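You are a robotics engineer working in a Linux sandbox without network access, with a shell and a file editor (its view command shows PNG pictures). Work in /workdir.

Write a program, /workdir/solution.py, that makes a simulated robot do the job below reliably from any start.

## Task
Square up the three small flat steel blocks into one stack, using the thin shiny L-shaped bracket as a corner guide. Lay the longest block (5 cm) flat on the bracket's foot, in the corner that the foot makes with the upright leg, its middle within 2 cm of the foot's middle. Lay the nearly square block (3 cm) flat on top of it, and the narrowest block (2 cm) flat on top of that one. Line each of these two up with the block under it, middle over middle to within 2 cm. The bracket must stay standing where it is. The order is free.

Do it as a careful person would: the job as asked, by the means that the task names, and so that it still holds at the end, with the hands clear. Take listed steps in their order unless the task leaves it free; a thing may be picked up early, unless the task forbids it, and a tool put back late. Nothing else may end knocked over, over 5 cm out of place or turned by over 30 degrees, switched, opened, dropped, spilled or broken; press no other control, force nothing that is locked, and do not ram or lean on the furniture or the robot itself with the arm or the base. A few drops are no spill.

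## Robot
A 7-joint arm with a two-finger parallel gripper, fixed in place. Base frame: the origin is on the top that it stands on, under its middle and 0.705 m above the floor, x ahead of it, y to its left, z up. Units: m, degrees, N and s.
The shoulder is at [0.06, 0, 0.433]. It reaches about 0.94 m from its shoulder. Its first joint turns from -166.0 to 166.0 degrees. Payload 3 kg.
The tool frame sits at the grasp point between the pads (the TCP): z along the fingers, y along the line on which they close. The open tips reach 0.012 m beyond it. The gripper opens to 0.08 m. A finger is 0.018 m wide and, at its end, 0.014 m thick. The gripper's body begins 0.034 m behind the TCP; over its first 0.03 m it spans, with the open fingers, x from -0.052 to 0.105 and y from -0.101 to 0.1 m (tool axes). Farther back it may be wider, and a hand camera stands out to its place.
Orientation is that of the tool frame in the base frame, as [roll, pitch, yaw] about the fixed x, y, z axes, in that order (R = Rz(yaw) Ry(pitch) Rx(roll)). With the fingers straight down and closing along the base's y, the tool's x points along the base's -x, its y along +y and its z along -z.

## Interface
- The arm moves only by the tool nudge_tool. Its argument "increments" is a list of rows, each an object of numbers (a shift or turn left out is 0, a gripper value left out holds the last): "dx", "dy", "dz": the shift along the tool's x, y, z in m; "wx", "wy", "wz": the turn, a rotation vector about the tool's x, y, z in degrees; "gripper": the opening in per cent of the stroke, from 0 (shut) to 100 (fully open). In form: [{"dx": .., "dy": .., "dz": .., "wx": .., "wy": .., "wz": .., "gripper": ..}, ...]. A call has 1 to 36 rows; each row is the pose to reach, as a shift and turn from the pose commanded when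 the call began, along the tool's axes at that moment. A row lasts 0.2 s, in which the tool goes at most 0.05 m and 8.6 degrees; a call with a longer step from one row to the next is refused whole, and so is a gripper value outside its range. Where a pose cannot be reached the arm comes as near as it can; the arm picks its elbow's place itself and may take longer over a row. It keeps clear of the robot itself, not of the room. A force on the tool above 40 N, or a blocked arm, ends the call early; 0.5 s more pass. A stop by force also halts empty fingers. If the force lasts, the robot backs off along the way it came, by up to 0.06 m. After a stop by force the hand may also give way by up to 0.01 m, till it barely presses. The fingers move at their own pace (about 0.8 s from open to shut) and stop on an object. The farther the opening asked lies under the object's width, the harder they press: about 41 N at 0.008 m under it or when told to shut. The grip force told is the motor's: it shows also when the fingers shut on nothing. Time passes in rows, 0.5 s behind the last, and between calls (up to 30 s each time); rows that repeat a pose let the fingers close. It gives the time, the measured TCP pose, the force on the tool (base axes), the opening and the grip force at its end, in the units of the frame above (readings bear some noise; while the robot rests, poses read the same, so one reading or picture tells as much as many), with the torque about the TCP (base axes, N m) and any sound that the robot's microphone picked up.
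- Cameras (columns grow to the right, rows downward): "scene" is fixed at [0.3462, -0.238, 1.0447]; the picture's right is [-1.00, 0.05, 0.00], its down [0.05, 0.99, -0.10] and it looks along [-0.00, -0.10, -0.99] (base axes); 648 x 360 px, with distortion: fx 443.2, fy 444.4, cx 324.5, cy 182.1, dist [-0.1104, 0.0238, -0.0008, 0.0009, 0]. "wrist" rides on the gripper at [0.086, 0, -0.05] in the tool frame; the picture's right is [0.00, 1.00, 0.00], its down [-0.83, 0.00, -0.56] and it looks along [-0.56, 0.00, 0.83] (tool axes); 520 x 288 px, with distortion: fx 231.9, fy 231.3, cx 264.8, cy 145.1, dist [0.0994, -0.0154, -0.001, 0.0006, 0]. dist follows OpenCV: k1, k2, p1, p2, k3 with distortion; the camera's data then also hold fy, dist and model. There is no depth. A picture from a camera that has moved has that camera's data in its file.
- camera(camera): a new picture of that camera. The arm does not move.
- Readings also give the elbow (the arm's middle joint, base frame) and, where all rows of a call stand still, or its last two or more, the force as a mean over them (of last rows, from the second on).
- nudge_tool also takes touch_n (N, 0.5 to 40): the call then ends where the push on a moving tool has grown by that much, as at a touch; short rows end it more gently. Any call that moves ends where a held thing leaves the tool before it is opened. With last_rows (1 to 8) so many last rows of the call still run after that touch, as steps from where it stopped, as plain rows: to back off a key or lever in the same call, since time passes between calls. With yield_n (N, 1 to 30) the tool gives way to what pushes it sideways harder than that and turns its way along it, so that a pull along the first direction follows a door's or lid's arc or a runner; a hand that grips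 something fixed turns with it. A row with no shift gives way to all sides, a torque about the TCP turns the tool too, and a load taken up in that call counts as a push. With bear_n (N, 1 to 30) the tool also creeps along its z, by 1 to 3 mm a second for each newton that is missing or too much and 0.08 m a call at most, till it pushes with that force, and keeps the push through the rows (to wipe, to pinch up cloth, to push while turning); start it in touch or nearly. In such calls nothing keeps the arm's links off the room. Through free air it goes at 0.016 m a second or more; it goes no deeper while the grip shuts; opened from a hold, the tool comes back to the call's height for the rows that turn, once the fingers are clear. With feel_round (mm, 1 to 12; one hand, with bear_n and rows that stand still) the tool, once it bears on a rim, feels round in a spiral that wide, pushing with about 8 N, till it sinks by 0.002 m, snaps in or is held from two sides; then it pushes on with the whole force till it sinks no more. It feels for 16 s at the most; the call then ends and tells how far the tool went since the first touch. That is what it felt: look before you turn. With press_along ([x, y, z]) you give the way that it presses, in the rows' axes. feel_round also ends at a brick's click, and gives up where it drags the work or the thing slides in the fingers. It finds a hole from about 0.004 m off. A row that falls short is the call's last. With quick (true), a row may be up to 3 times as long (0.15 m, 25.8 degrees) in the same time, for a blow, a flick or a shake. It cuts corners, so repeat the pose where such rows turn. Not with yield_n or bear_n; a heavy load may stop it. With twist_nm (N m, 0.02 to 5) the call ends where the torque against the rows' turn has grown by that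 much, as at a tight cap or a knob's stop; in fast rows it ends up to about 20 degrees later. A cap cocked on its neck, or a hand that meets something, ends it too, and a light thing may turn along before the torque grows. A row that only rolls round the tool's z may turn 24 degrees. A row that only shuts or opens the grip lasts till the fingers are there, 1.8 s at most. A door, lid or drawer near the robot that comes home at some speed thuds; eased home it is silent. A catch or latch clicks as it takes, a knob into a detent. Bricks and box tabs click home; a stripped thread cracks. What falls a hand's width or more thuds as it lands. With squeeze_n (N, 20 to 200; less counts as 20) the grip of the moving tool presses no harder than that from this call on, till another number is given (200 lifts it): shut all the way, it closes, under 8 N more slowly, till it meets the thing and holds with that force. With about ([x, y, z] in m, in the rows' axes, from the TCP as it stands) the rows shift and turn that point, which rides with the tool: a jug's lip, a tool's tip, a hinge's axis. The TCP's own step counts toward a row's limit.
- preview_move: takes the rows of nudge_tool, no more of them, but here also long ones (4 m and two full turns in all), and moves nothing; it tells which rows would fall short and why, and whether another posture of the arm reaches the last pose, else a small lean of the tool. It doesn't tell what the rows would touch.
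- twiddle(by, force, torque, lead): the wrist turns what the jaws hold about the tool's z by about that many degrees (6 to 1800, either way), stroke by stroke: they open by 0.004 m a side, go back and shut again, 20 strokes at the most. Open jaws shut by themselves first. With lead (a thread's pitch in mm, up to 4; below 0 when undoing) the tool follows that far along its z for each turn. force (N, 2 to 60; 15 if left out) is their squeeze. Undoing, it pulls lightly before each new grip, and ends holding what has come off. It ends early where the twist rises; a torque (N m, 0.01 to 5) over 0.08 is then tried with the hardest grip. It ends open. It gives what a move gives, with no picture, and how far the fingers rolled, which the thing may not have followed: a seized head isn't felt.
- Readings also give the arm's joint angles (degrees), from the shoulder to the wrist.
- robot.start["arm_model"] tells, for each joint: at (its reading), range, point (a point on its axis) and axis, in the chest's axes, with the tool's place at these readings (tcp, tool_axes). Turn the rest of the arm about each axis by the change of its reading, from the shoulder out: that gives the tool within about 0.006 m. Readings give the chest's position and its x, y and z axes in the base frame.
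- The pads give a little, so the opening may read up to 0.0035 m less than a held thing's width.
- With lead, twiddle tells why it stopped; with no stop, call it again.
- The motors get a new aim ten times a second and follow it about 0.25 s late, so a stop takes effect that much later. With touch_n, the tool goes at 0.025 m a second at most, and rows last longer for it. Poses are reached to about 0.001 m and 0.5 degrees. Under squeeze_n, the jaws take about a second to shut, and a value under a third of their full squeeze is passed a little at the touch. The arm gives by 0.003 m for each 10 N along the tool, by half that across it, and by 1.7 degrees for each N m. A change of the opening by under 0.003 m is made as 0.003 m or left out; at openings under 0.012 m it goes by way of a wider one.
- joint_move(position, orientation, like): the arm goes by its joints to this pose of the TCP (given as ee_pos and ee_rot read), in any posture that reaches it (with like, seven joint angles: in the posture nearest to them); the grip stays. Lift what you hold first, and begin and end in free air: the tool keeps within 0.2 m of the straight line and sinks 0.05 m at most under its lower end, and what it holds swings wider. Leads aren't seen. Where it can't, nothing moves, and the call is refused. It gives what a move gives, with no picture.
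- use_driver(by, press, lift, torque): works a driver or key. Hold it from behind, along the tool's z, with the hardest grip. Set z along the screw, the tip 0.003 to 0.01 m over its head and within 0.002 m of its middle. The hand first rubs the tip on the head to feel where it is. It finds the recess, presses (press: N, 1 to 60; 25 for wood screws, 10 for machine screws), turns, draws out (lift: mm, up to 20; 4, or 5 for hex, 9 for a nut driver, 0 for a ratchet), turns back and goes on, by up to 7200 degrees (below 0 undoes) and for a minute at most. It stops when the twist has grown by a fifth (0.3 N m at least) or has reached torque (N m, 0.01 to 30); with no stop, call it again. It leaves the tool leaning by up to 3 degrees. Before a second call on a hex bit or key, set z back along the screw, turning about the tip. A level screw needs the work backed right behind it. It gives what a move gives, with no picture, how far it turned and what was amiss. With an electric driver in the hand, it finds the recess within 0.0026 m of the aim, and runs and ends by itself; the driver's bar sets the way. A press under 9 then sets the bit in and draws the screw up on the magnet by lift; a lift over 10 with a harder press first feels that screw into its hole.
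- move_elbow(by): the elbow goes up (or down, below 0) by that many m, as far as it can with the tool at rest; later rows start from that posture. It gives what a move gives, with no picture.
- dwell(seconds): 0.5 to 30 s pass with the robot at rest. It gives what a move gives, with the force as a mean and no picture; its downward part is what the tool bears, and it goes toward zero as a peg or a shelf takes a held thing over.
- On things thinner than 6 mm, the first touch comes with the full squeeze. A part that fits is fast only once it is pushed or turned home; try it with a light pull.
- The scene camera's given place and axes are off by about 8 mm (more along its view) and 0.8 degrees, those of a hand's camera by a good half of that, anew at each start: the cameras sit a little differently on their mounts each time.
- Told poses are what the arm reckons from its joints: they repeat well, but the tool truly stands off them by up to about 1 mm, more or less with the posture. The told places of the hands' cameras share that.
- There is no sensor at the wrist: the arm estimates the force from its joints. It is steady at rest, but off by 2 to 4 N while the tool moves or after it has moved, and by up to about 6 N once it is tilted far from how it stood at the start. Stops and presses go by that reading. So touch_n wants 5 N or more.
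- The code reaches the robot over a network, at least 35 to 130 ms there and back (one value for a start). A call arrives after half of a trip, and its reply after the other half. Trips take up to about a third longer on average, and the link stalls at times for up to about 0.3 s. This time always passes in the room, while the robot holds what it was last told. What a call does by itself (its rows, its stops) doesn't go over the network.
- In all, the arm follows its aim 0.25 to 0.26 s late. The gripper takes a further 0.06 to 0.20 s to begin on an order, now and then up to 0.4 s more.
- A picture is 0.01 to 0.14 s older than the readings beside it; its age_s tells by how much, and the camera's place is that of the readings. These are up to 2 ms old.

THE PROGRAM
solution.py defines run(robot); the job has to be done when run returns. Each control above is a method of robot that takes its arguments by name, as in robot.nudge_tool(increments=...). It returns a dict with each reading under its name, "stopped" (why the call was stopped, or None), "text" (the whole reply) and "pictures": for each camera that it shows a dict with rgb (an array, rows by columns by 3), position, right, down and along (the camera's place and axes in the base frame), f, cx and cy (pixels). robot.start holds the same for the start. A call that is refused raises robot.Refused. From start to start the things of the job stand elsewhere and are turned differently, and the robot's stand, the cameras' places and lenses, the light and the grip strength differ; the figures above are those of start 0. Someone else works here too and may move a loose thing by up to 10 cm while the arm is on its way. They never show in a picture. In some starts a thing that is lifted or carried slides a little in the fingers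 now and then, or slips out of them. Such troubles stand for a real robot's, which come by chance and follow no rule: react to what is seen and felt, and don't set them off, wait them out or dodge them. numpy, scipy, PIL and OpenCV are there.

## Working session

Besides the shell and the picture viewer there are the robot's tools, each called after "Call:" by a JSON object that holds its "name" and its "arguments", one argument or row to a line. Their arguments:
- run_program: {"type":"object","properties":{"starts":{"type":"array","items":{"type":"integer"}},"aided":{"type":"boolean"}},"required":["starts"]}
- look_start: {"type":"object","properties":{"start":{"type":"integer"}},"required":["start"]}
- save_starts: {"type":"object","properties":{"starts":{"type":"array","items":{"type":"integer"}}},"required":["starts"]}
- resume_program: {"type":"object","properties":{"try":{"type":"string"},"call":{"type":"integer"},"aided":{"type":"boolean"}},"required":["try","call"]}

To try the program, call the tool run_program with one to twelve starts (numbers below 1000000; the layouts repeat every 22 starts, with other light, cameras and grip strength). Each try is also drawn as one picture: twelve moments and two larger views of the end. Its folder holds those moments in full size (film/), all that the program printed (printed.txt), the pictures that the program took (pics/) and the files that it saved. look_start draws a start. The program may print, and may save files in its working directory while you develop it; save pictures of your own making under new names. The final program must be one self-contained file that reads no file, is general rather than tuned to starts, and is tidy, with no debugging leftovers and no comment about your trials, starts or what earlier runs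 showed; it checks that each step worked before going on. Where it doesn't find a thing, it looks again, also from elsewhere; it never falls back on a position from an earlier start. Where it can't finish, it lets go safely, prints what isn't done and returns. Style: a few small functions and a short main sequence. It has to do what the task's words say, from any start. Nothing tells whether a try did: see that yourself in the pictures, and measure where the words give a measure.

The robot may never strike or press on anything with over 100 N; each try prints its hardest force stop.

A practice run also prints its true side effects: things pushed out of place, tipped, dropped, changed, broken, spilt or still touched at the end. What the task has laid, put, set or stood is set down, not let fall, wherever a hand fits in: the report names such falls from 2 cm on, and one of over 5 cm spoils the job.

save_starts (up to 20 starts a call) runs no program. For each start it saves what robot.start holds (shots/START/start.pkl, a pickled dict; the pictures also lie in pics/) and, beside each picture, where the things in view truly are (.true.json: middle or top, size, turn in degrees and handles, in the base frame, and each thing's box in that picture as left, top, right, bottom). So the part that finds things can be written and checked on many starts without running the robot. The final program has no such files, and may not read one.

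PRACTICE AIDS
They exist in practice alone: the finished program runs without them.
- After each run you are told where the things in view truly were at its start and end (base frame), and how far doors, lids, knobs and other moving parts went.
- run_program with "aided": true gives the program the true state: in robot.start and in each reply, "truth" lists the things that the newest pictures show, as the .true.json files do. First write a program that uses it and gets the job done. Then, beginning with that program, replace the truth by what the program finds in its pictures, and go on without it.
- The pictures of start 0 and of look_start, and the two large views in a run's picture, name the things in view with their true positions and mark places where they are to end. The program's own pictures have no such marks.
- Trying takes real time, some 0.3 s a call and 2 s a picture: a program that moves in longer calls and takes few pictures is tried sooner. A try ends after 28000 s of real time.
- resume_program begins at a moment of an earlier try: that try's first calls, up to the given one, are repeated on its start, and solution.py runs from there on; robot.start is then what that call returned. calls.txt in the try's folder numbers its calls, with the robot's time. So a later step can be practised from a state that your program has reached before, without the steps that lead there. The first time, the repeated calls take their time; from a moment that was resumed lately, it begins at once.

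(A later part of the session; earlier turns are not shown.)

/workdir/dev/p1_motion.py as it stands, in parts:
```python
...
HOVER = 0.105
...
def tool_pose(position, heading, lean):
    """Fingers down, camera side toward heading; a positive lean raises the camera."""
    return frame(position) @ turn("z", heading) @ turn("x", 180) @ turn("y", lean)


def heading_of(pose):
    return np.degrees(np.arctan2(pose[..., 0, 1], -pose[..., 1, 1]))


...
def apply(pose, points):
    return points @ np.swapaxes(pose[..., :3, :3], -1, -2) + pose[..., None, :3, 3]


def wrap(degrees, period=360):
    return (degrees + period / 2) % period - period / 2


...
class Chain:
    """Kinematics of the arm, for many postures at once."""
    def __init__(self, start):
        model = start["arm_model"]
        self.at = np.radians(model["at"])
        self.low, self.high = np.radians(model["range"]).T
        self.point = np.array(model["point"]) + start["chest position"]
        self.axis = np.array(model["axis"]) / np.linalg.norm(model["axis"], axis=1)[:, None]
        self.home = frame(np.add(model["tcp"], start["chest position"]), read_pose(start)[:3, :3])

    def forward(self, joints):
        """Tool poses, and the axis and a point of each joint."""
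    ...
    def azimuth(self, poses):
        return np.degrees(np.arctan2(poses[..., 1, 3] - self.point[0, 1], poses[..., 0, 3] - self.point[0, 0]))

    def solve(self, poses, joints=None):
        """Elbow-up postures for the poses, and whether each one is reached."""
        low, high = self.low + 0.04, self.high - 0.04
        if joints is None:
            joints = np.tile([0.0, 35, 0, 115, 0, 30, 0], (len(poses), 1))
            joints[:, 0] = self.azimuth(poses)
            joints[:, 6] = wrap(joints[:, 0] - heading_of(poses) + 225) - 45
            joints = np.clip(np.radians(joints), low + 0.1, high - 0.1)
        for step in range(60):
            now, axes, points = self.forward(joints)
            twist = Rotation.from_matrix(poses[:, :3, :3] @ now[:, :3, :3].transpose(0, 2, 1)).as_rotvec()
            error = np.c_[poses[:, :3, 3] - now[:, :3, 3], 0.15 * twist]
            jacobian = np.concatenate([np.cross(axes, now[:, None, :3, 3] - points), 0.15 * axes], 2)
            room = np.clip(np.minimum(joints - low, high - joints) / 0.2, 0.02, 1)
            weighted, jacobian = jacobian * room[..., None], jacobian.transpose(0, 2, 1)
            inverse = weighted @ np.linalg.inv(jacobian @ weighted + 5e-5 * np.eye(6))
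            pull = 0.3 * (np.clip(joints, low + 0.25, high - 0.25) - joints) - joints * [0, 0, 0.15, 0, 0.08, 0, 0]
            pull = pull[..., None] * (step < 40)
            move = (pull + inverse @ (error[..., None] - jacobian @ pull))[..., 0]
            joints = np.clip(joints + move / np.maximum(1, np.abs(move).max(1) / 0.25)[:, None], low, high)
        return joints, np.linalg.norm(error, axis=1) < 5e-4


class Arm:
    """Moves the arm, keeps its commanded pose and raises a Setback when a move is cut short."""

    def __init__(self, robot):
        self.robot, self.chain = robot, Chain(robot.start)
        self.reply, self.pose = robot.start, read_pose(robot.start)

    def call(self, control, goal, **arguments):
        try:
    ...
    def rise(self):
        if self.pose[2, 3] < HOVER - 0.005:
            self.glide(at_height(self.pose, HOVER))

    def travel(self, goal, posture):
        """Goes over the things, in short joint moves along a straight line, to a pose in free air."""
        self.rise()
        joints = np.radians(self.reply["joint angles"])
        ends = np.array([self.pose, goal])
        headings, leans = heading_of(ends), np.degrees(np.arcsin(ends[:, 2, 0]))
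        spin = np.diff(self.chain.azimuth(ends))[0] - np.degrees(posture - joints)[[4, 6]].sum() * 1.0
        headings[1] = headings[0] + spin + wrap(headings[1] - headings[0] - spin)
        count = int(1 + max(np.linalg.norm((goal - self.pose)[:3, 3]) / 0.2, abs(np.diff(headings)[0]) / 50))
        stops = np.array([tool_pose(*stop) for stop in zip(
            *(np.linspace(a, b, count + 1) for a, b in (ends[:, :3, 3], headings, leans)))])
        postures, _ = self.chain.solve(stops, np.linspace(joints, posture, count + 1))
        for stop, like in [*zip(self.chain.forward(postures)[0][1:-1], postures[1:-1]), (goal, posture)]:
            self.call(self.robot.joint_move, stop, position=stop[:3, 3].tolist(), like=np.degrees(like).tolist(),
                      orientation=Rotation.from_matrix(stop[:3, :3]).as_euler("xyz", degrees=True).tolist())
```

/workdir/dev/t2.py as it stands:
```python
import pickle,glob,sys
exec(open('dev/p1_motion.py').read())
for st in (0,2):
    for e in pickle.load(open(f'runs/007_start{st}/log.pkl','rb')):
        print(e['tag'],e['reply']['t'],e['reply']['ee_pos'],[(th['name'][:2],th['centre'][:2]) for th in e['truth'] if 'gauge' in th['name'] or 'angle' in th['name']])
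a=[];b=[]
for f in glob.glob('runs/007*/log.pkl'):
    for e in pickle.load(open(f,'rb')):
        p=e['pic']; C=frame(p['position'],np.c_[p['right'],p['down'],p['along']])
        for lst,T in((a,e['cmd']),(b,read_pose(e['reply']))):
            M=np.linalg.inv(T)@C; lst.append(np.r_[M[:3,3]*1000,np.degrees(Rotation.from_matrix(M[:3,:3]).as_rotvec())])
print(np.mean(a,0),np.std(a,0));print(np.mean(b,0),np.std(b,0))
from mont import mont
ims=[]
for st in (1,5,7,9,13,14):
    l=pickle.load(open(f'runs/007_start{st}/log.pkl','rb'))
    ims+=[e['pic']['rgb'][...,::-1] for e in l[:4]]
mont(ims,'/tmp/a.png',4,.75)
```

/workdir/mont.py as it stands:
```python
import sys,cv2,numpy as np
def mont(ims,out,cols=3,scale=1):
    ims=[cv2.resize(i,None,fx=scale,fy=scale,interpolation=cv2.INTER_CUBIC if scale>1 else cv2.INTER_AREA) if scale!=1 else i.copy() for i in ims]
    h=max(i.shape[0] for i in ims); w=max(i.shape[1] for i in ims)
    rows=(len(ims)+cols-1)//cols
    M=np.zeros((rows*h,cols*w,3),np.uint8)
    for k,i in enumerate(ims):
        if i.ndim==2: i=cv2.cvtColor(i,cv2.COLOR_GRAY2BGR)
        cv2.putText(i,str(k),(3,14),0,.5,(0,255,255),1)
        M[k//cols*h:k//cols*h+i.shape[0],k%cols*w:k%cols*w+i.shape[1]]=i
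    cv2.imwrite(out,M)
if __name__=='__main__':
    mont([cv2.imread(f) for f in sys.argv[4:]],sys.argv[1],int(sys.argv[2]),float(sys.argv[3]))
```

View /tmp/a.png

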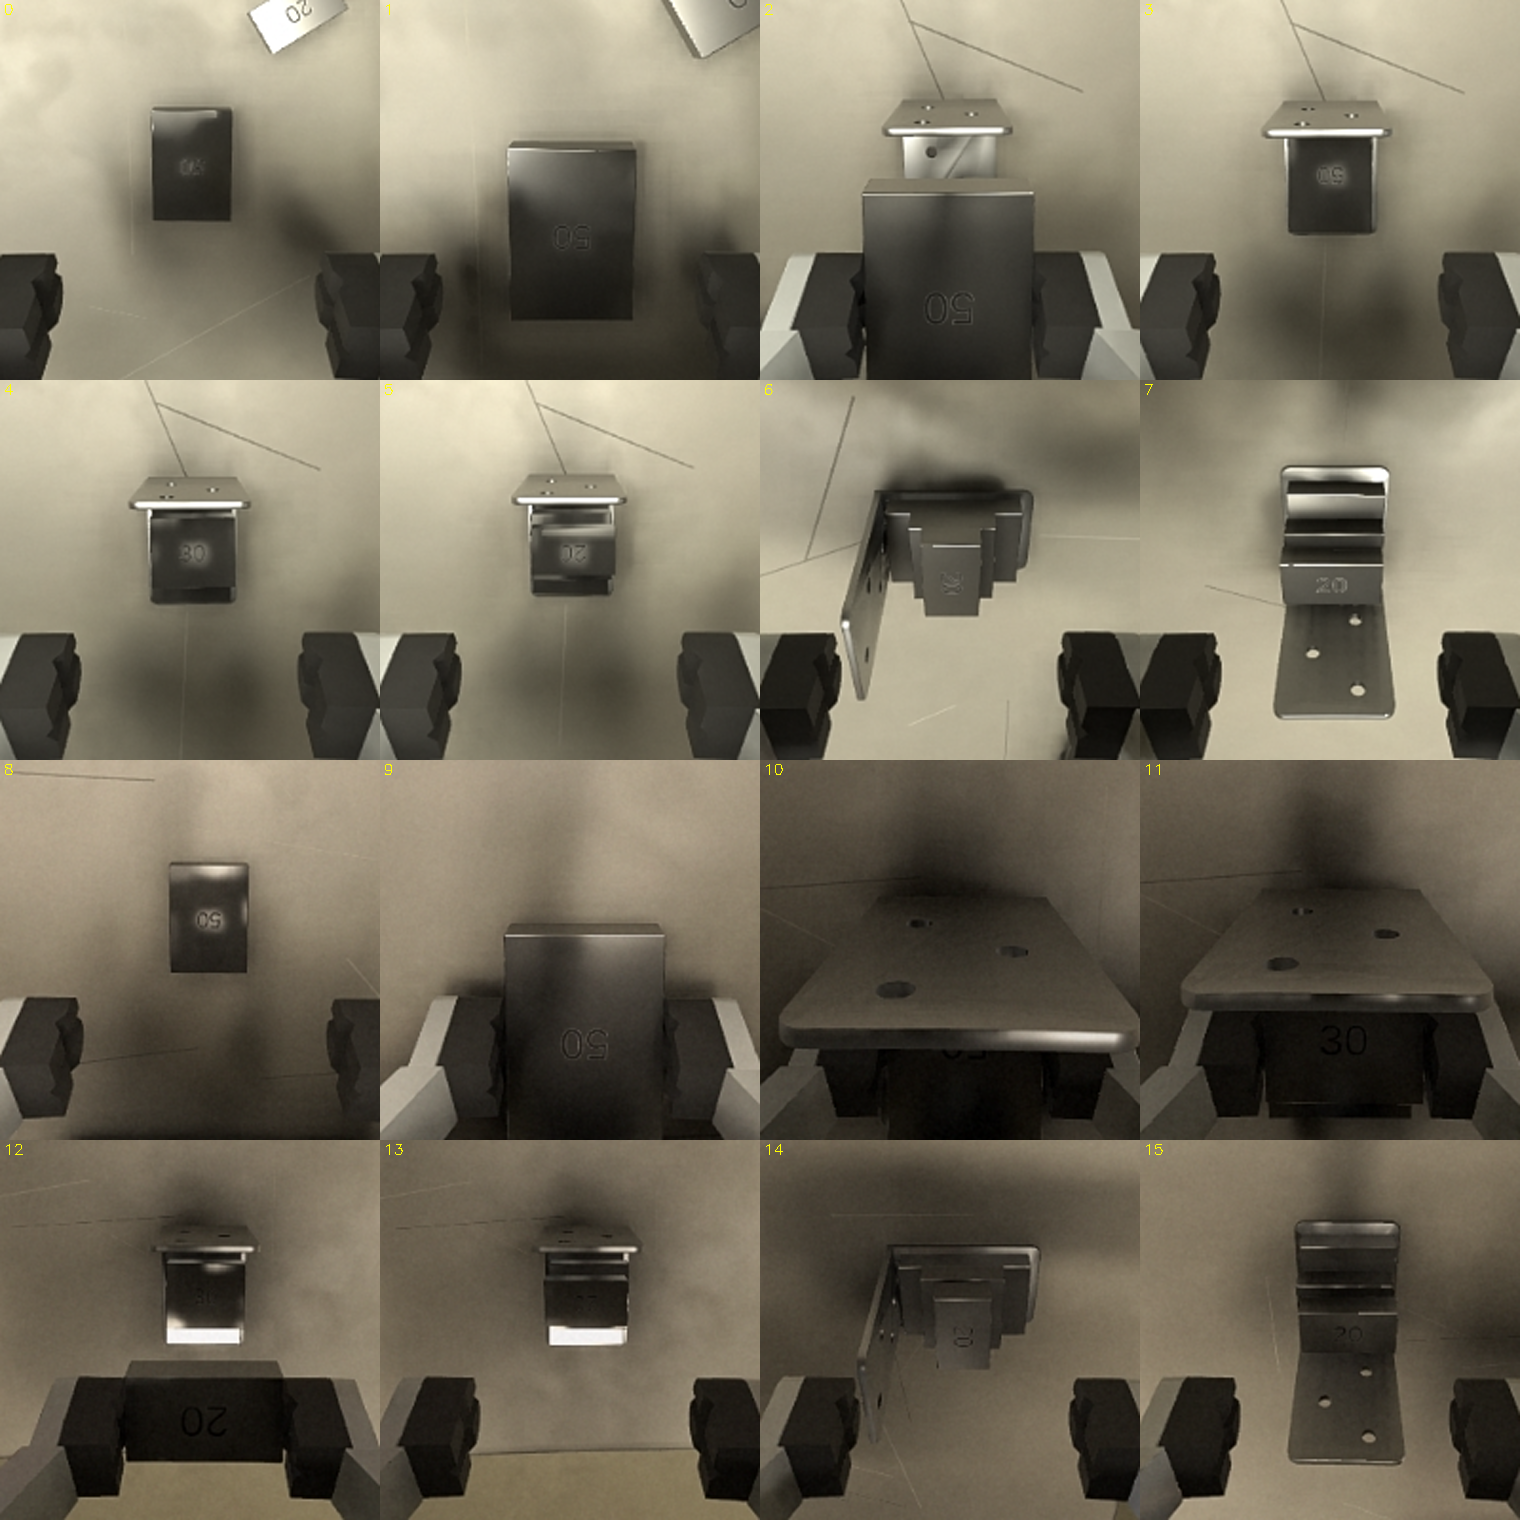

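```bash
cd /workdir; cp mont.py dev/; python3 dev/t2.py
```

```text
high angle bracket 3.4 [0.5004, -0.4225, 0.1904] [('50', [0.68, -0.544]), ('an', [0.555, -0.475]), ('30', [0.352, -0.261]), ('20', [0.184, -0.307])]
high 50 mm gauge block 5.4 [0.6229, -0.4937, 0.1895] [('50', [0.68, -0.544]), ('an', [0.555, -0.475]), ('30', [0.352, -0.261]), ('20', [0.184, -0.307])]
high 30 mm gauge block 10.6 [0.2952, -0.2105, 0.1901] [('50', [0.68, -0.544]), ('an', [0.555, -0.475]), ('30', [0.352, -0.261]), ('20', [0.184, -0.307])]
high 20 mm gauge block 14.7 [0.1133, -0.3355, 0.1901] [('50', [0.68, -0.544]), ('an', [0.555, -0.475]), ('30', [0.352, -0.261]), ('20', [0.184, -0.307])]
cal 19.9 [0.5372, -0.4822, 0.1048] [('50', [0.68, -0.544]), ('an', [0.555, -0.475]), ('30', [0.352, -0.261]), ('20', [0.184, -0.307])]
cal 24.4 [0.5626, -0.4917, 0.1047] [('50', [0.68, -0.544]), ('an', [0.555, -0.475]), ('30', [0.352, -0.261]), ('20', [0.184, -0.307])]
cal 31.9 [0.5475, -0.4579, 0.105] [('50', [0.68, -0.544]), ('an', [0.555, -0.475]), ('30', [0.352, -0.261]), ('20', [0.184, -0.307])]
cal 35.0 [0.5304, -0.486, 0.1051] [('50', [0.68, -0.544]), ('an', [0.555, -0.475]), ('30', [0.352, -0.261]), ('20', [0.184, -0.307])]
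hover 50 mm gauge block 48.1 [0.6533, -0.5379, 0.105] [('50', [0.68, -0.544]), ('an', [0.555, -0.475]), ('30', [0.352, -0.261]), ('20', [0.184, -0.307])]
hover 30 mm gauge block 54.6 [0.3766, -0.2492, 0.1055] [('50', [0.68, -0.544]), ('an', [0.523, -0.467]), ('30', [0.352, -0.261]), ('20', [0.184, -0.307])]
hover 20 mm gauge block 60.4 [0.1601, -0.3209, 0.1046] [('50', [0.68, -0.544]), ('an', [0.523, -0.467]), ('30', [0.352, -0.261]), ('20', [0.184, -0.307])]
high angle bracket 2.4 [0.4552, -0.0657, 0.1901] [('50', [0.823, -0.013]), ('an', [0.53, -0.078]), ('30', [0.315, 0.074]), ('20', [0.714, -0.048])]
high 50 mm gauge block 5.8 [0.747, -0.0114, 0.1895] [('50', [0.823, -0.013]), ('an', [0.53, -0.078]), ('30', [0.315, 0.074]), ('20', [0.714, -0.048])]
high 30 mm gauge block 12.0 [0.3356, 0.0009, 0.1895] [('50', [0.823, -0.013]), ('an', [0.53, -0.078]), ('30', [0.315, 0.074]), ('20', [0.714, -0.048])]
high 20 mm gauge block 18.1 [0.6386, -0.0421, 0.1898] [('50', [0.823, -0.013]), ('an', [0.53, -0.078]), ('30', [0.315, 0.074]), ('20', [0.714, -0.048])]
cal 21.0 [0.5199, -0.0619, 0.1047] [('50', [0.823, -0.013]), ('an', [0.53, -0.078]), ('30', [0.315, 0.074]), ('20', [0.714, -0.048])]
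cal 24.8 [0.5146, -0.0878, 0.1049] [('50', [0.823, -0.013]), ('an', [0.53, -0.078]), ('30', [0.315, 0.074]), ('20', [0.714, -0.048])]
cal 31.6 [0.5463, -0.0687, 0.1045] [('50', [0.823, -0.013]), ('an', [0.53, -0.078]), ('30', [0.315, 0.074]), ('20', [0.714, -0.048])]
cal 35.2 [0.516, -0.055, 0.1051] [('50', [0.823, -0.013]), ('an', [0.53, -0.078]), ('30', [0.315, 0.074]), ('20', [0.714, -0.048])]
hover 50 mm gauge block 39.4 [0.7993, -0.0268, 0.1047] [('50', [0.823, -0.013]), ('an', [0.53, -0.078]), ('30', [0.315, 0.074]), ('20', [0.658, -0.067])]
hover 30 mm gauge block 49.9 [0.3291, 0.0508, 0.1051] [('50', [0.823, -0.013]), ('an', [0.53, -0.078]), ('30', [0.315, 0.074]), ('20', [0.658, -0.067])]
hover 20 mm gauge block 53.0 [0.6535, -0.0936, 0.1044] [('50', [0.823, -0.013]), ('an', [0.53, -0.078]), ('30', [0.315, 0.074]), ('20', [0.658, -0.067])]
[ 8.62400504e+01  6.73947565e-03 -5.04090735e+01 -2.68186047e+01
 -2.68053265e+01  8.70972835e+01] [0.43206599 0.43642555 0.40388575 0.15330082 0.13125108 0.1573031 ]
[ 8.61975255e+01  1.34385405e-02 -5.04416192e+01 -2.67914756e+01
 -2.68010613e+01  8.70966086e+01] [0.35086906 0.31134015 0.25300753 0.07241522 0.07161859 0.06715103]
```

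View /tmp/a.png

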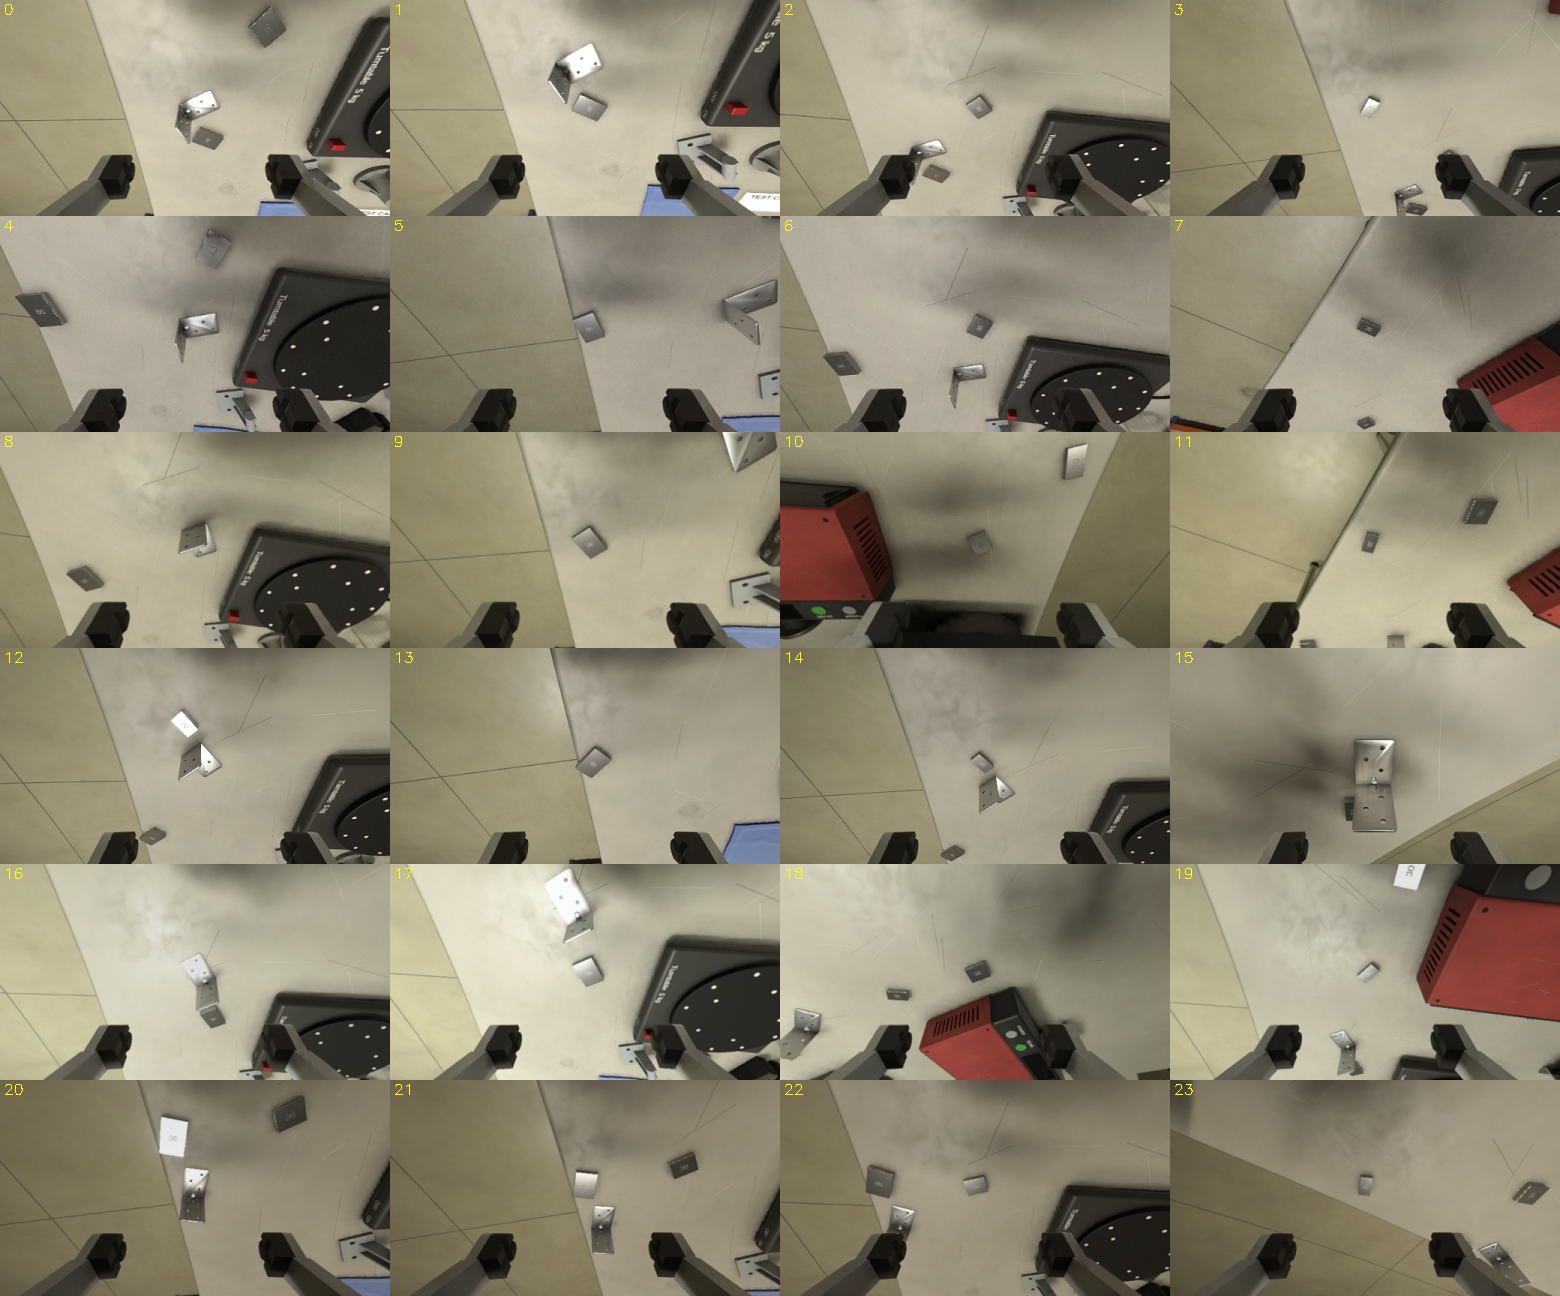

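```bash
cd /workdir; cat > dev/t3.py <<'E'
import pickle,glob,sys
exec(open('dev/p1_motion.py').read())
np.set_printoptions(suppress=True,linewidth=200)
class Fake:
    Refused=ValueError
    def __init__(s,st): s.start=pickle.load(open(f'shots/{st}/start.pkl','rb')); s.C=Chain(s.start); s.path=[]
    def joint_move(s,position,orientation,like):
        s.path.append(np.radians(like)); return dict(stopped=None,ee_pos=position,ee_rot=orientation,**{'joint angles':like})
for st in (0,1,2,3,5,6,7,8,9,10,13,14):
    l=pickle.load(open(f'runs/007_start{st}/log.pkl','rb')); out=[]
    for a,b in zip(l,l[1:]):
        F=Fake(st); A=Arm(F); A.reply=a['reply']; A.pose=a['cmd']; F.path=[np.radians(a['reply']['joint angles'])]
        q,ok=A.chain.solve(b['cmd'][None]); A.travel(b['cmd'],q[0])
        Q=np.vstack([np.linspace(u,v,12) for u,v in zip(F.path,F.path[1:])]); T=A.chain.forward(Q)[0]
        low=apply(T,np.array([[0,.04,.012],[0,-.04,.012],[-.052,.1,-.034],[-.052,-.1,-.034],[.105,0,-.058]]))[...,2].min()
        out.append(low)
        if st==0 and b['tag']=='hover 30 mm gauge block': print(np.degrees(F.path).round()); print(T[::4,:3,3].round(3))
    print(st,np.round(out,3))
E
python3 dev/t3.py; sed -n 28,42p runs/007_start0/calls.txt
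```

```text
[[ -66.   72.   31.   70.  -28.   25. -203.]
 [ -28.   48.  -14.  111.   -8.   -2. -147.]
 [  -5.   39.  -31.  130.  -29.   11.  -75.]
 [ -16.   27.  -16.  142.  -29.   29.  -30.]]
[[ 0.653 -0.537  0.105]
 [ 0.647 -0.456  0.065]
 [ 0.602 -0.434  0.07 ]
 [ 0.561 -0.442  0.105]
 [ 0.534 -0.401  0.099]
 [ 0.499 -0.367  0.1  ]
 [ 0.469 -0.345  0.105]
 [ 0.434 -0.311  0.099]
 [ 0.401 -0.275  0.1  ]]
0 [0.178 0.177 0.178 0.093 0.093 0.093 0.089 0.062 0.049 0.091]
1 [0.178 0.178 0.177 0.093 0.093 0.091 0.085 0.09  0.093 0.092]
2 [0.178 0.177 0.177 0.093 0.093 0.091 0.071 0.054 0.051 0.093]
3 [0.178 0.178 0.178 0.093 0.092 0.093 0.086 0.083 0.093 0.093]
5 [0.178 0.177 0.178 0.093 0.092 0.093 0.087 0.06  0.064 0.089]
6 [0.178 0.178 0.178 0.093 0.093 0.093 0.083 0.076 0.07  0.072]
7 [0.178 0.177 0.178 0.093 0.092 0.093 0.089 0.047 0.047 0.083]
8 [0.178 0.178 0.178 0.093 0.093 0.093 0.087 0.092 0.091 0.093]
9 [0.178 0.178 0.093 0.088 0.093 0.089 0.09  0.09  0.082]
10 [0.177 0.178 0.178 0.093 0.092 0.093 0.088 0.092 0.092 0.092]
13 [0.178 0.178 0.178 0.093 0.093 0.093 0.067 0.094 0.063 0.068]
14 [0.178 0.178 0.178 0.093 0.093 0.093 0.086 0.083 0.077 0.073]
28 36.7 s joint_move
29 38.7 s joint_move
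30 40.4 s joint_move
31 42.2 s joint_move
32 44.0 s joint_move
33 46.1 s joint_move
34 48.1 s joint_move
35 48.2 s camera
36 50.3 s joint_move
37 52.8 s joint_move
38 54.6 s joint_move
39 54.6 s camera
40 56.0 s joint_move
41 57.4 s joint_move
42 58.7 s joint_move
```

```bash
cd /workdir; python3 - <<'E'
s=open('dev/p1_motion.py').read()
a=s.index('    def solve(self'); b=s.index('class Arm:')
s=s[:a]+'''    def solve(self, poses, joints, weight=0.15, tidy=40):
        """Postures near the given ones that come closest to the poses, and the error that is left."""
        for step in range(tidy + 20):
            now, axes, points = self.forward(joints)
            twist = Rotation.from_matrix(poses[:, :3, :3] @ now[:, :3, :3].transpose(0, 2, 1)).as_rotvec()
            error = np.c_[poses[:, :3, 3] - now[:, :3, 3], weight * twist]
            jacobian = np.concatenate([np.cross(axes, now[:, None, :3, 3] - points), weight * axes], 2)
            room = np.clip(np.minimum(joints - self.low, self.high - joints) / 0.2, 0.02, 1)
            weighted, jacobian = jacobian * room[..., None], jacobian.transpose(0, 2, 1)
            inverse = weighted @ np.linalg.inv(jacobian @ weighted + 5e-5 * np.eye(6))
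            pull = 0.3 * (np.clip(joints, self.low + 0.2, self.high - 0.2) - joints)
            pull = (pull - joints * [0, 0, 0.15, 0, 0.08, 0, 0])[..., None] * (step < tidy)
            move = (pull + inverse @ (error[..., None] - jacobian @ pull))[..., 0]
            joints = np.clip(joints + move / np.maximum(1, np.abs(move).max(1) / 0.25)[:, None], self.low, self.high)
        return joints, np.linalg.norm(error, axis=1)

    def postures(self, poses):
        """Elbow-up postures for the poses, and whether each one is reached."""
        joints = np.tile([0.0, 35, 0, 115, 0, 30, 0], (len(poses), 1))
        joints[:, 0] = self.azimuth(poses)
        joints[:, 6] = wrap(joints[:, 0] - heading_of(poses) + 225) - 45
        joints, error = self.solve(poses, np.clip(np.radians(joints), self.low + 0.1, self.high - 0.1))
        return joints, (error < 5e-4) & (np.abs(joints[:, 2]) < 1)

    def path(self, first, last):
        """Postures from first to last that keep the tool on a straight line and its closing line level."""
        seeds = np.linspace(first, last, 41)
        loose = self.forward(seeds)[0]
        headings, leans = np.unwrap(heading_of(loose), period=360), np.degrees(np.arcsin(loose[:, 2, 0]))
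        line = [np.linspace(values[0], values[-1], 41) for values in (loose[:, :3, 3], headings, leans)]
        joints, _ = self.solve(np.array([tool_pose(*stop) for stop in zip(*line)]), seeds, 0.01, 0)
        stops = [0]
        for end in range(2, 41):
            shortcut = self.forward(np.linspace(joints[stops[-1]], joints[end], end - stops[-1] + 1))[0]
            stray = shortcut[:, :3, 3] - line[0][stops[-1]:end + 1]
            if stray[:, 2].min() < -0.006 or np.abs(stray).max() > 0.02:
                stops.append(end - 1)
        return joints[stops[1:]]


'''+s[b:]
a=s.index('    def travel(self')
s=s[:a]+'''    def travel(self, goal, posture):
        """Goes over the things, in short joint moves, to a pose in free air."""
        self.rise()
        between = self.chain.path(np.radians(self.reply["joint angles"]), posture)
        for like in [*between, posture]:
            stop = goal if like is posture else self.chain.forward(like[None])[0][0]
            self.call(self.robot.joint_move, stop, position=stop[:3, 3].tolist(), like=np.degrees(like).tolist(),
                      orientation=Rotation.from_matrix(stop[:3, :3]).as_euler("xyz", degrees=True).tolist())
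'''
s=s.replace('self.low, self.high = np.radians(model["range"]).T','self.low, self.high = np.radians(model["range"]).T + [[0.04], [-0.04]]')
open('dev/p1_motion.py','w').write(s)
E
cat > dev/t3.py <<'E'
import pickle,glob,sys,time
exec(open('dev/p1_motion.py').read())
np.set_printoptions(suppress=True,linewidth=200)
C=Chain(pickle.load(open('shots/0/start.pkl','rb')))
rng=np.random.default_rng(0)
T=np.array([tool_pose([rng.uniform(.28,.88),rng.uniform(-.12,.12),HOVER],rng.uniform(0,360),rng.choice([-25,0,25,25,35,45])) for _ in range(400)])
t0=time.time(); q,ok=C.postures(T); print(ok.mean(),time.time()-t0); q=q[ok]
res=[]
for a,b in zip(q[:200:2],q[1::2]):
    P=[a,*C.path(a,b),b]
    Q=np.vstack([np.linspace(u,v,12) for u,v in zip(P,P[1:])]); F=C.forward(Q)[0]
    tip=apply(F,np.array([[0,.04,.012],[0,-.04,.012]]))[...,2].min()
    body=apply(F,np.array([[-.052,.1,-.04],[-.052,-.1,-.04],[.105,0,-.058]]))[...,2].min()
    res.append([len(P)-1,tip,body,np.degrees(np.abs(np.diff(P,axis=0)).sum(0).max()),np.degrees(np.abs(Q[:,2]).max()),np.degrees(np.abs(np.arcsin(F[:,2,1])).max())])
print(np.percentile(res,[0,5,50,95,100],axis=0).round(3),time.time()-t0)
E
python3 dev/t3.py
```

```text
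0.82 0.08937406539916992
[[  1.      0.076   0.086  18.571   0.001   0.   ]
 [  1.      0.079   0.092  27.422   2.426   0.053]
 [  3.      0.087   0.108  86.053  19.063   1.589]
 [  6.      0.093   0.141 246.047  48.217  12.71 ]
 [ 15.      0.094   0.145 307.758  51.849  20.56 ]] 1.530630350112915
```

```bash
cd /workdir; ls; ls dev runs shots | head -100; cat dev/p1_motion.py
```

```text
dev
mont.py
pics
runs
shots
show.py
solution.py
start0
dev:
kin.py
mont.py
p1_motion.py
t1.py
t2.py
t3.py

runs:
003_start3
004_start4
005_start12
006_start11
006_start34
007_start0
007_start1
007_start10
007_start13
007_start14
007_start2
007_start3
007_start5
007_start6
007_start7
007_start8
007_start9

shots:
0
1
10
11
12
13
14
15
16
17
18
19
2
20
21
22
23
24
25
26
27
28
29
3
30
31
32
33
34
35
36
37
38
39
4
5
6
7
8
9
import cv2
import numpy as np
from scipy import ndimage, optimize
from scipy.spatial.transform import Rotation

HOVER = 0.105


# ---------------------------------------------------------------- geometry

def frame(position, axes=np.eye(3)):
    pose = np.eye(4)
    pose[:3, :3], pose[:3, 3] = axes, position
    return pose


def shift(x=0.0, y=0.0, z=0.0):
    return frame([x, y, z])


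def turn(axis, degrees):
    return frame([0, 0, 0], Rotation.from_euler(axis, degrees, degrees=True).as_matrix())


def tool_pose(position, heading, lean):
    """Fingers down, camera side toward heading; a positive lean raises the camera."""
    return frame(position) @ turn("z", heading) @ turn("x", 180) @ turn("y", lean)


def heading_of(pose):
    return np.degrees(np.arctan2(pose[..., 0, 1], -pose[..., 1, 1]))


def at_height(pose, z):
    return shift(z=z - pose[2, 3]) @ pose


def apply(pose, points):
    return points @ np.swapaxes(pose[..., :3, :3], -1, -2) + pose[..., None, :3, 3]


def wrap(degrees, period=360):
    return (degrees + period / 2) % period - period / 2


def read_pose(reply):
    return frame(reply["ee_pos"], Rotation.from_euler("xyz", reply["ee_rot"], degrees=True).as_matrix())


# ---------------------------------------------------------------- arm

class Setback(Exception):
    """A step did not go as planned."""


class Chain:
    """Kinematics of the arm, for many postures at once."""

    def __init__(self, start):
        model = start["arm_model"]
        self.at = np.radians(model["at"])
        self.low, self.high = np.radians(model["range"]).T + [[0.04], [-0.04]]
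        self.point = np.array(model["point"]) + start["chest position"]
        self.axis = np.array(model["axis"]) / np.linalg.norm(model["axis"], axis=1)[:, None]
        self.home = frame(np.add(model["tcp"], start["chest position"]), read_pose(start)[:3, :3])

    def forward(self, joints):
        """Tool poses, and the axis and a point of each joint."""
        pose, axes, points = np.tile(np.eye(4), (len(joints), 1, 1)), [], []
        for angle, axis, point in zip((joints - self.at).T, self.axis, self.point):
            axes.append(pose[:, :3, :3] @ axis)
            points.append(pose[:, :3, :3] @ point + pose[:, :3, 3])
            pose[:, :3, :3] = pose[:, :3, :3] @ Rotation.from_rotvec(angle[:, None] * axis).as_matrix()
            pose[:, :3, 3] = points[-1] - pose[:, :3, :3] @ point
        return pose @ self.home, np.stack(axes, 1), np.stack(points, 1)

    def azimuth(self, poses):
        return np.degrees(np.arctan2(poses[..., 1, 3] - self.point[0, 1], poses[..., 0, 3] - self.point[0, 0]))

    def solve(self, poses, joints, weight=0.15, tidy=40):
        """Postures near the given ones that come closest to the poses, and the error that is left."""
        for step in range(tidy + 20):
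            now, axes, points = self.forward(joints)
            twist = Rotation.from_matrix(poses[:, :3, :3] @ now[:, :3, :3].transpose(0, 2, 1)).as_rotvec()
            error = np.c_[poses[:, :3, 3] - now[:, :3, 3], weight * twist]
            jacobian = np.concatenate([np.cross(axes, now[:, None, :3, 3] - points), weight * axes], 2)
            room = np.clip(np.minimum(joints - self.low, self.high - joints) / 0.2, 0.02, 1)
            weighted, jacobian = jacobian * room[..., None], jacobian.transpose(0, 2, 1)
            inverse = weighted @ np.linalg.inv(jacobian @ weighted + 5e-5 * np.eye(6))
            pull = 0.3 * (np.clip(joints, self.low + 0.2, self.high - 0.2) - joints)
            pull = (pull - joints * [0, 0, 0.15, 0, 0.08, 0, 0])[..., None] * (step < tidy)
            move = (pull + inverse @ (error[..., None] - jacobian @ pull))[..., 0]
            joints = np.clip(joints + move / np.maximum(1, np.abs(move).max(1) / 0.25)[:, None], self.low, self.high)
        return joints, np.linalg.norm(error, axis=1)

    def postures(self, poses):
        """Elbow-up postures for the poses, and whether each one is reached."""
        joints = np.tile([0.0, 35, 0, 115, 0, 30, 0], (len(poses), 1))
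        joints[:, 0] = self.azimuth(poses)
        joints[:, 6] = wrap(joints[:, 0] - heading_of(poses) + 225) - 45
        joints, error = self.solve(poses, np.clip(np.radians(joints), self.low + 0.1, self.high - 0.1))
        return joints, (error < 5e-4) & (np.abs(joints[:, 2]) < 1)

    def path(self, first, last):
        """Postures from first to last that keep the tool on a straight line and its closing line level."""
        seeds = np.linspace(first, last, 41)
        loose = self.forward(seeds)[0]
        headings, leans = np.unwrap(heading_of(loose), period=360), np.degrees(np.arcsin(loose[:, 2, 0]))
        line = [np.linspace(values[0], values[-1], 41) for values in (loose[:, :3, 3], headings, leans)]
        joints, _ = self.solve(np.array([tool_pose(*stop) for stop in zip(*line)]), seeds, 0.01, 0)
        stops = [0]
        for end in range(2, 41):
            shortcut = self.forward(np.linspace(joints[stops[-1]], joints[end], end - stops[-1] + 1))[0]
            stray = shortcut[:, :3, 3] - line[0][stops[-1]:end + 1]
            if stray[:, 2].min() < -0.006 or np.abs(stray).max() > 0.02:
                stops.append(end - 1)
        return joints[stops[1:]]


class Arm:
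    """Moves the arm, keeps its commanded pose and raises a Setback when a move is cut short."""

    def __init__(self, robot):
        self.robot, self.chain = robot, Chain(robot.start)
        self.reply, self.pose = robot.start, read_pose(robot.start)

    def call(self, control, goal, **arguments):
        try:
            self.reply = control(**arguments)
        except self.robot.Refused as refusal:
            raise Setback(f"a move was refused: {refusal}") from None
        measured = read_pose(self.reply)
        arrived = not self.reply["stopped"] and np.linalg.norm((measured - goal)[:3, 3]) < 0.004
        self.pose = goal if arrived else measured
        if not arrived:
            raise Setback(self.reply["stopped"] or "the arm fell short")

    def glide(self, goal, speed=0.1, **options):
        """A straight move."""
        change = np.linalg.inv(self.pose) @ goal
        change = np.r_[change[:3, 3], Rotation.from_matrix(change[:3, :3]).as_rotvec(degrees=True)]
        count = int(min(35, 1 + max(np.linalg.norm(change[:3]) / (0.2 * speed), np.linalg.norm(change[3:]) / 5)))
        rows = [dict(zip(("dx", "dy", "dz", "wx", "wy", "wz"), (change * min(1, row / count)).tolist()))
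                for row in range(1, count + 2)]
        self.call(self.robot.nudge_tool, goal, increments=rows, **options)

    def grip(self, opening):
        self.call(self.robot.nudge_tool, self.pose, increments=[{"gripper": min(100, opening / 0.0008)}])

    def rise(self):
        if self.pose[2, 3] < HOVER - 0.005:
            self.glide(at_height(self.pose, HOVER))

    def travel(self, goal, posture):
        """Goes over the things, in short joint moves, to a pose in free air."""
        self.rise()
        between = self.chain.path(np.radians(self.reply["joint angles"]), posture)
        for like in [*between, posture]:
            stop = goal if like is posture else self.chain.forward(like[None])[0][0]
            self.call(self.robot.joint_move, stop, position=stop[:3, 3].tolist(), like=np.degrees(like).tolist(),
                      orientation=Rotation.from_matrix(stop[:3, :3]).as_euler("xyz", degrees=True).tolist())
```

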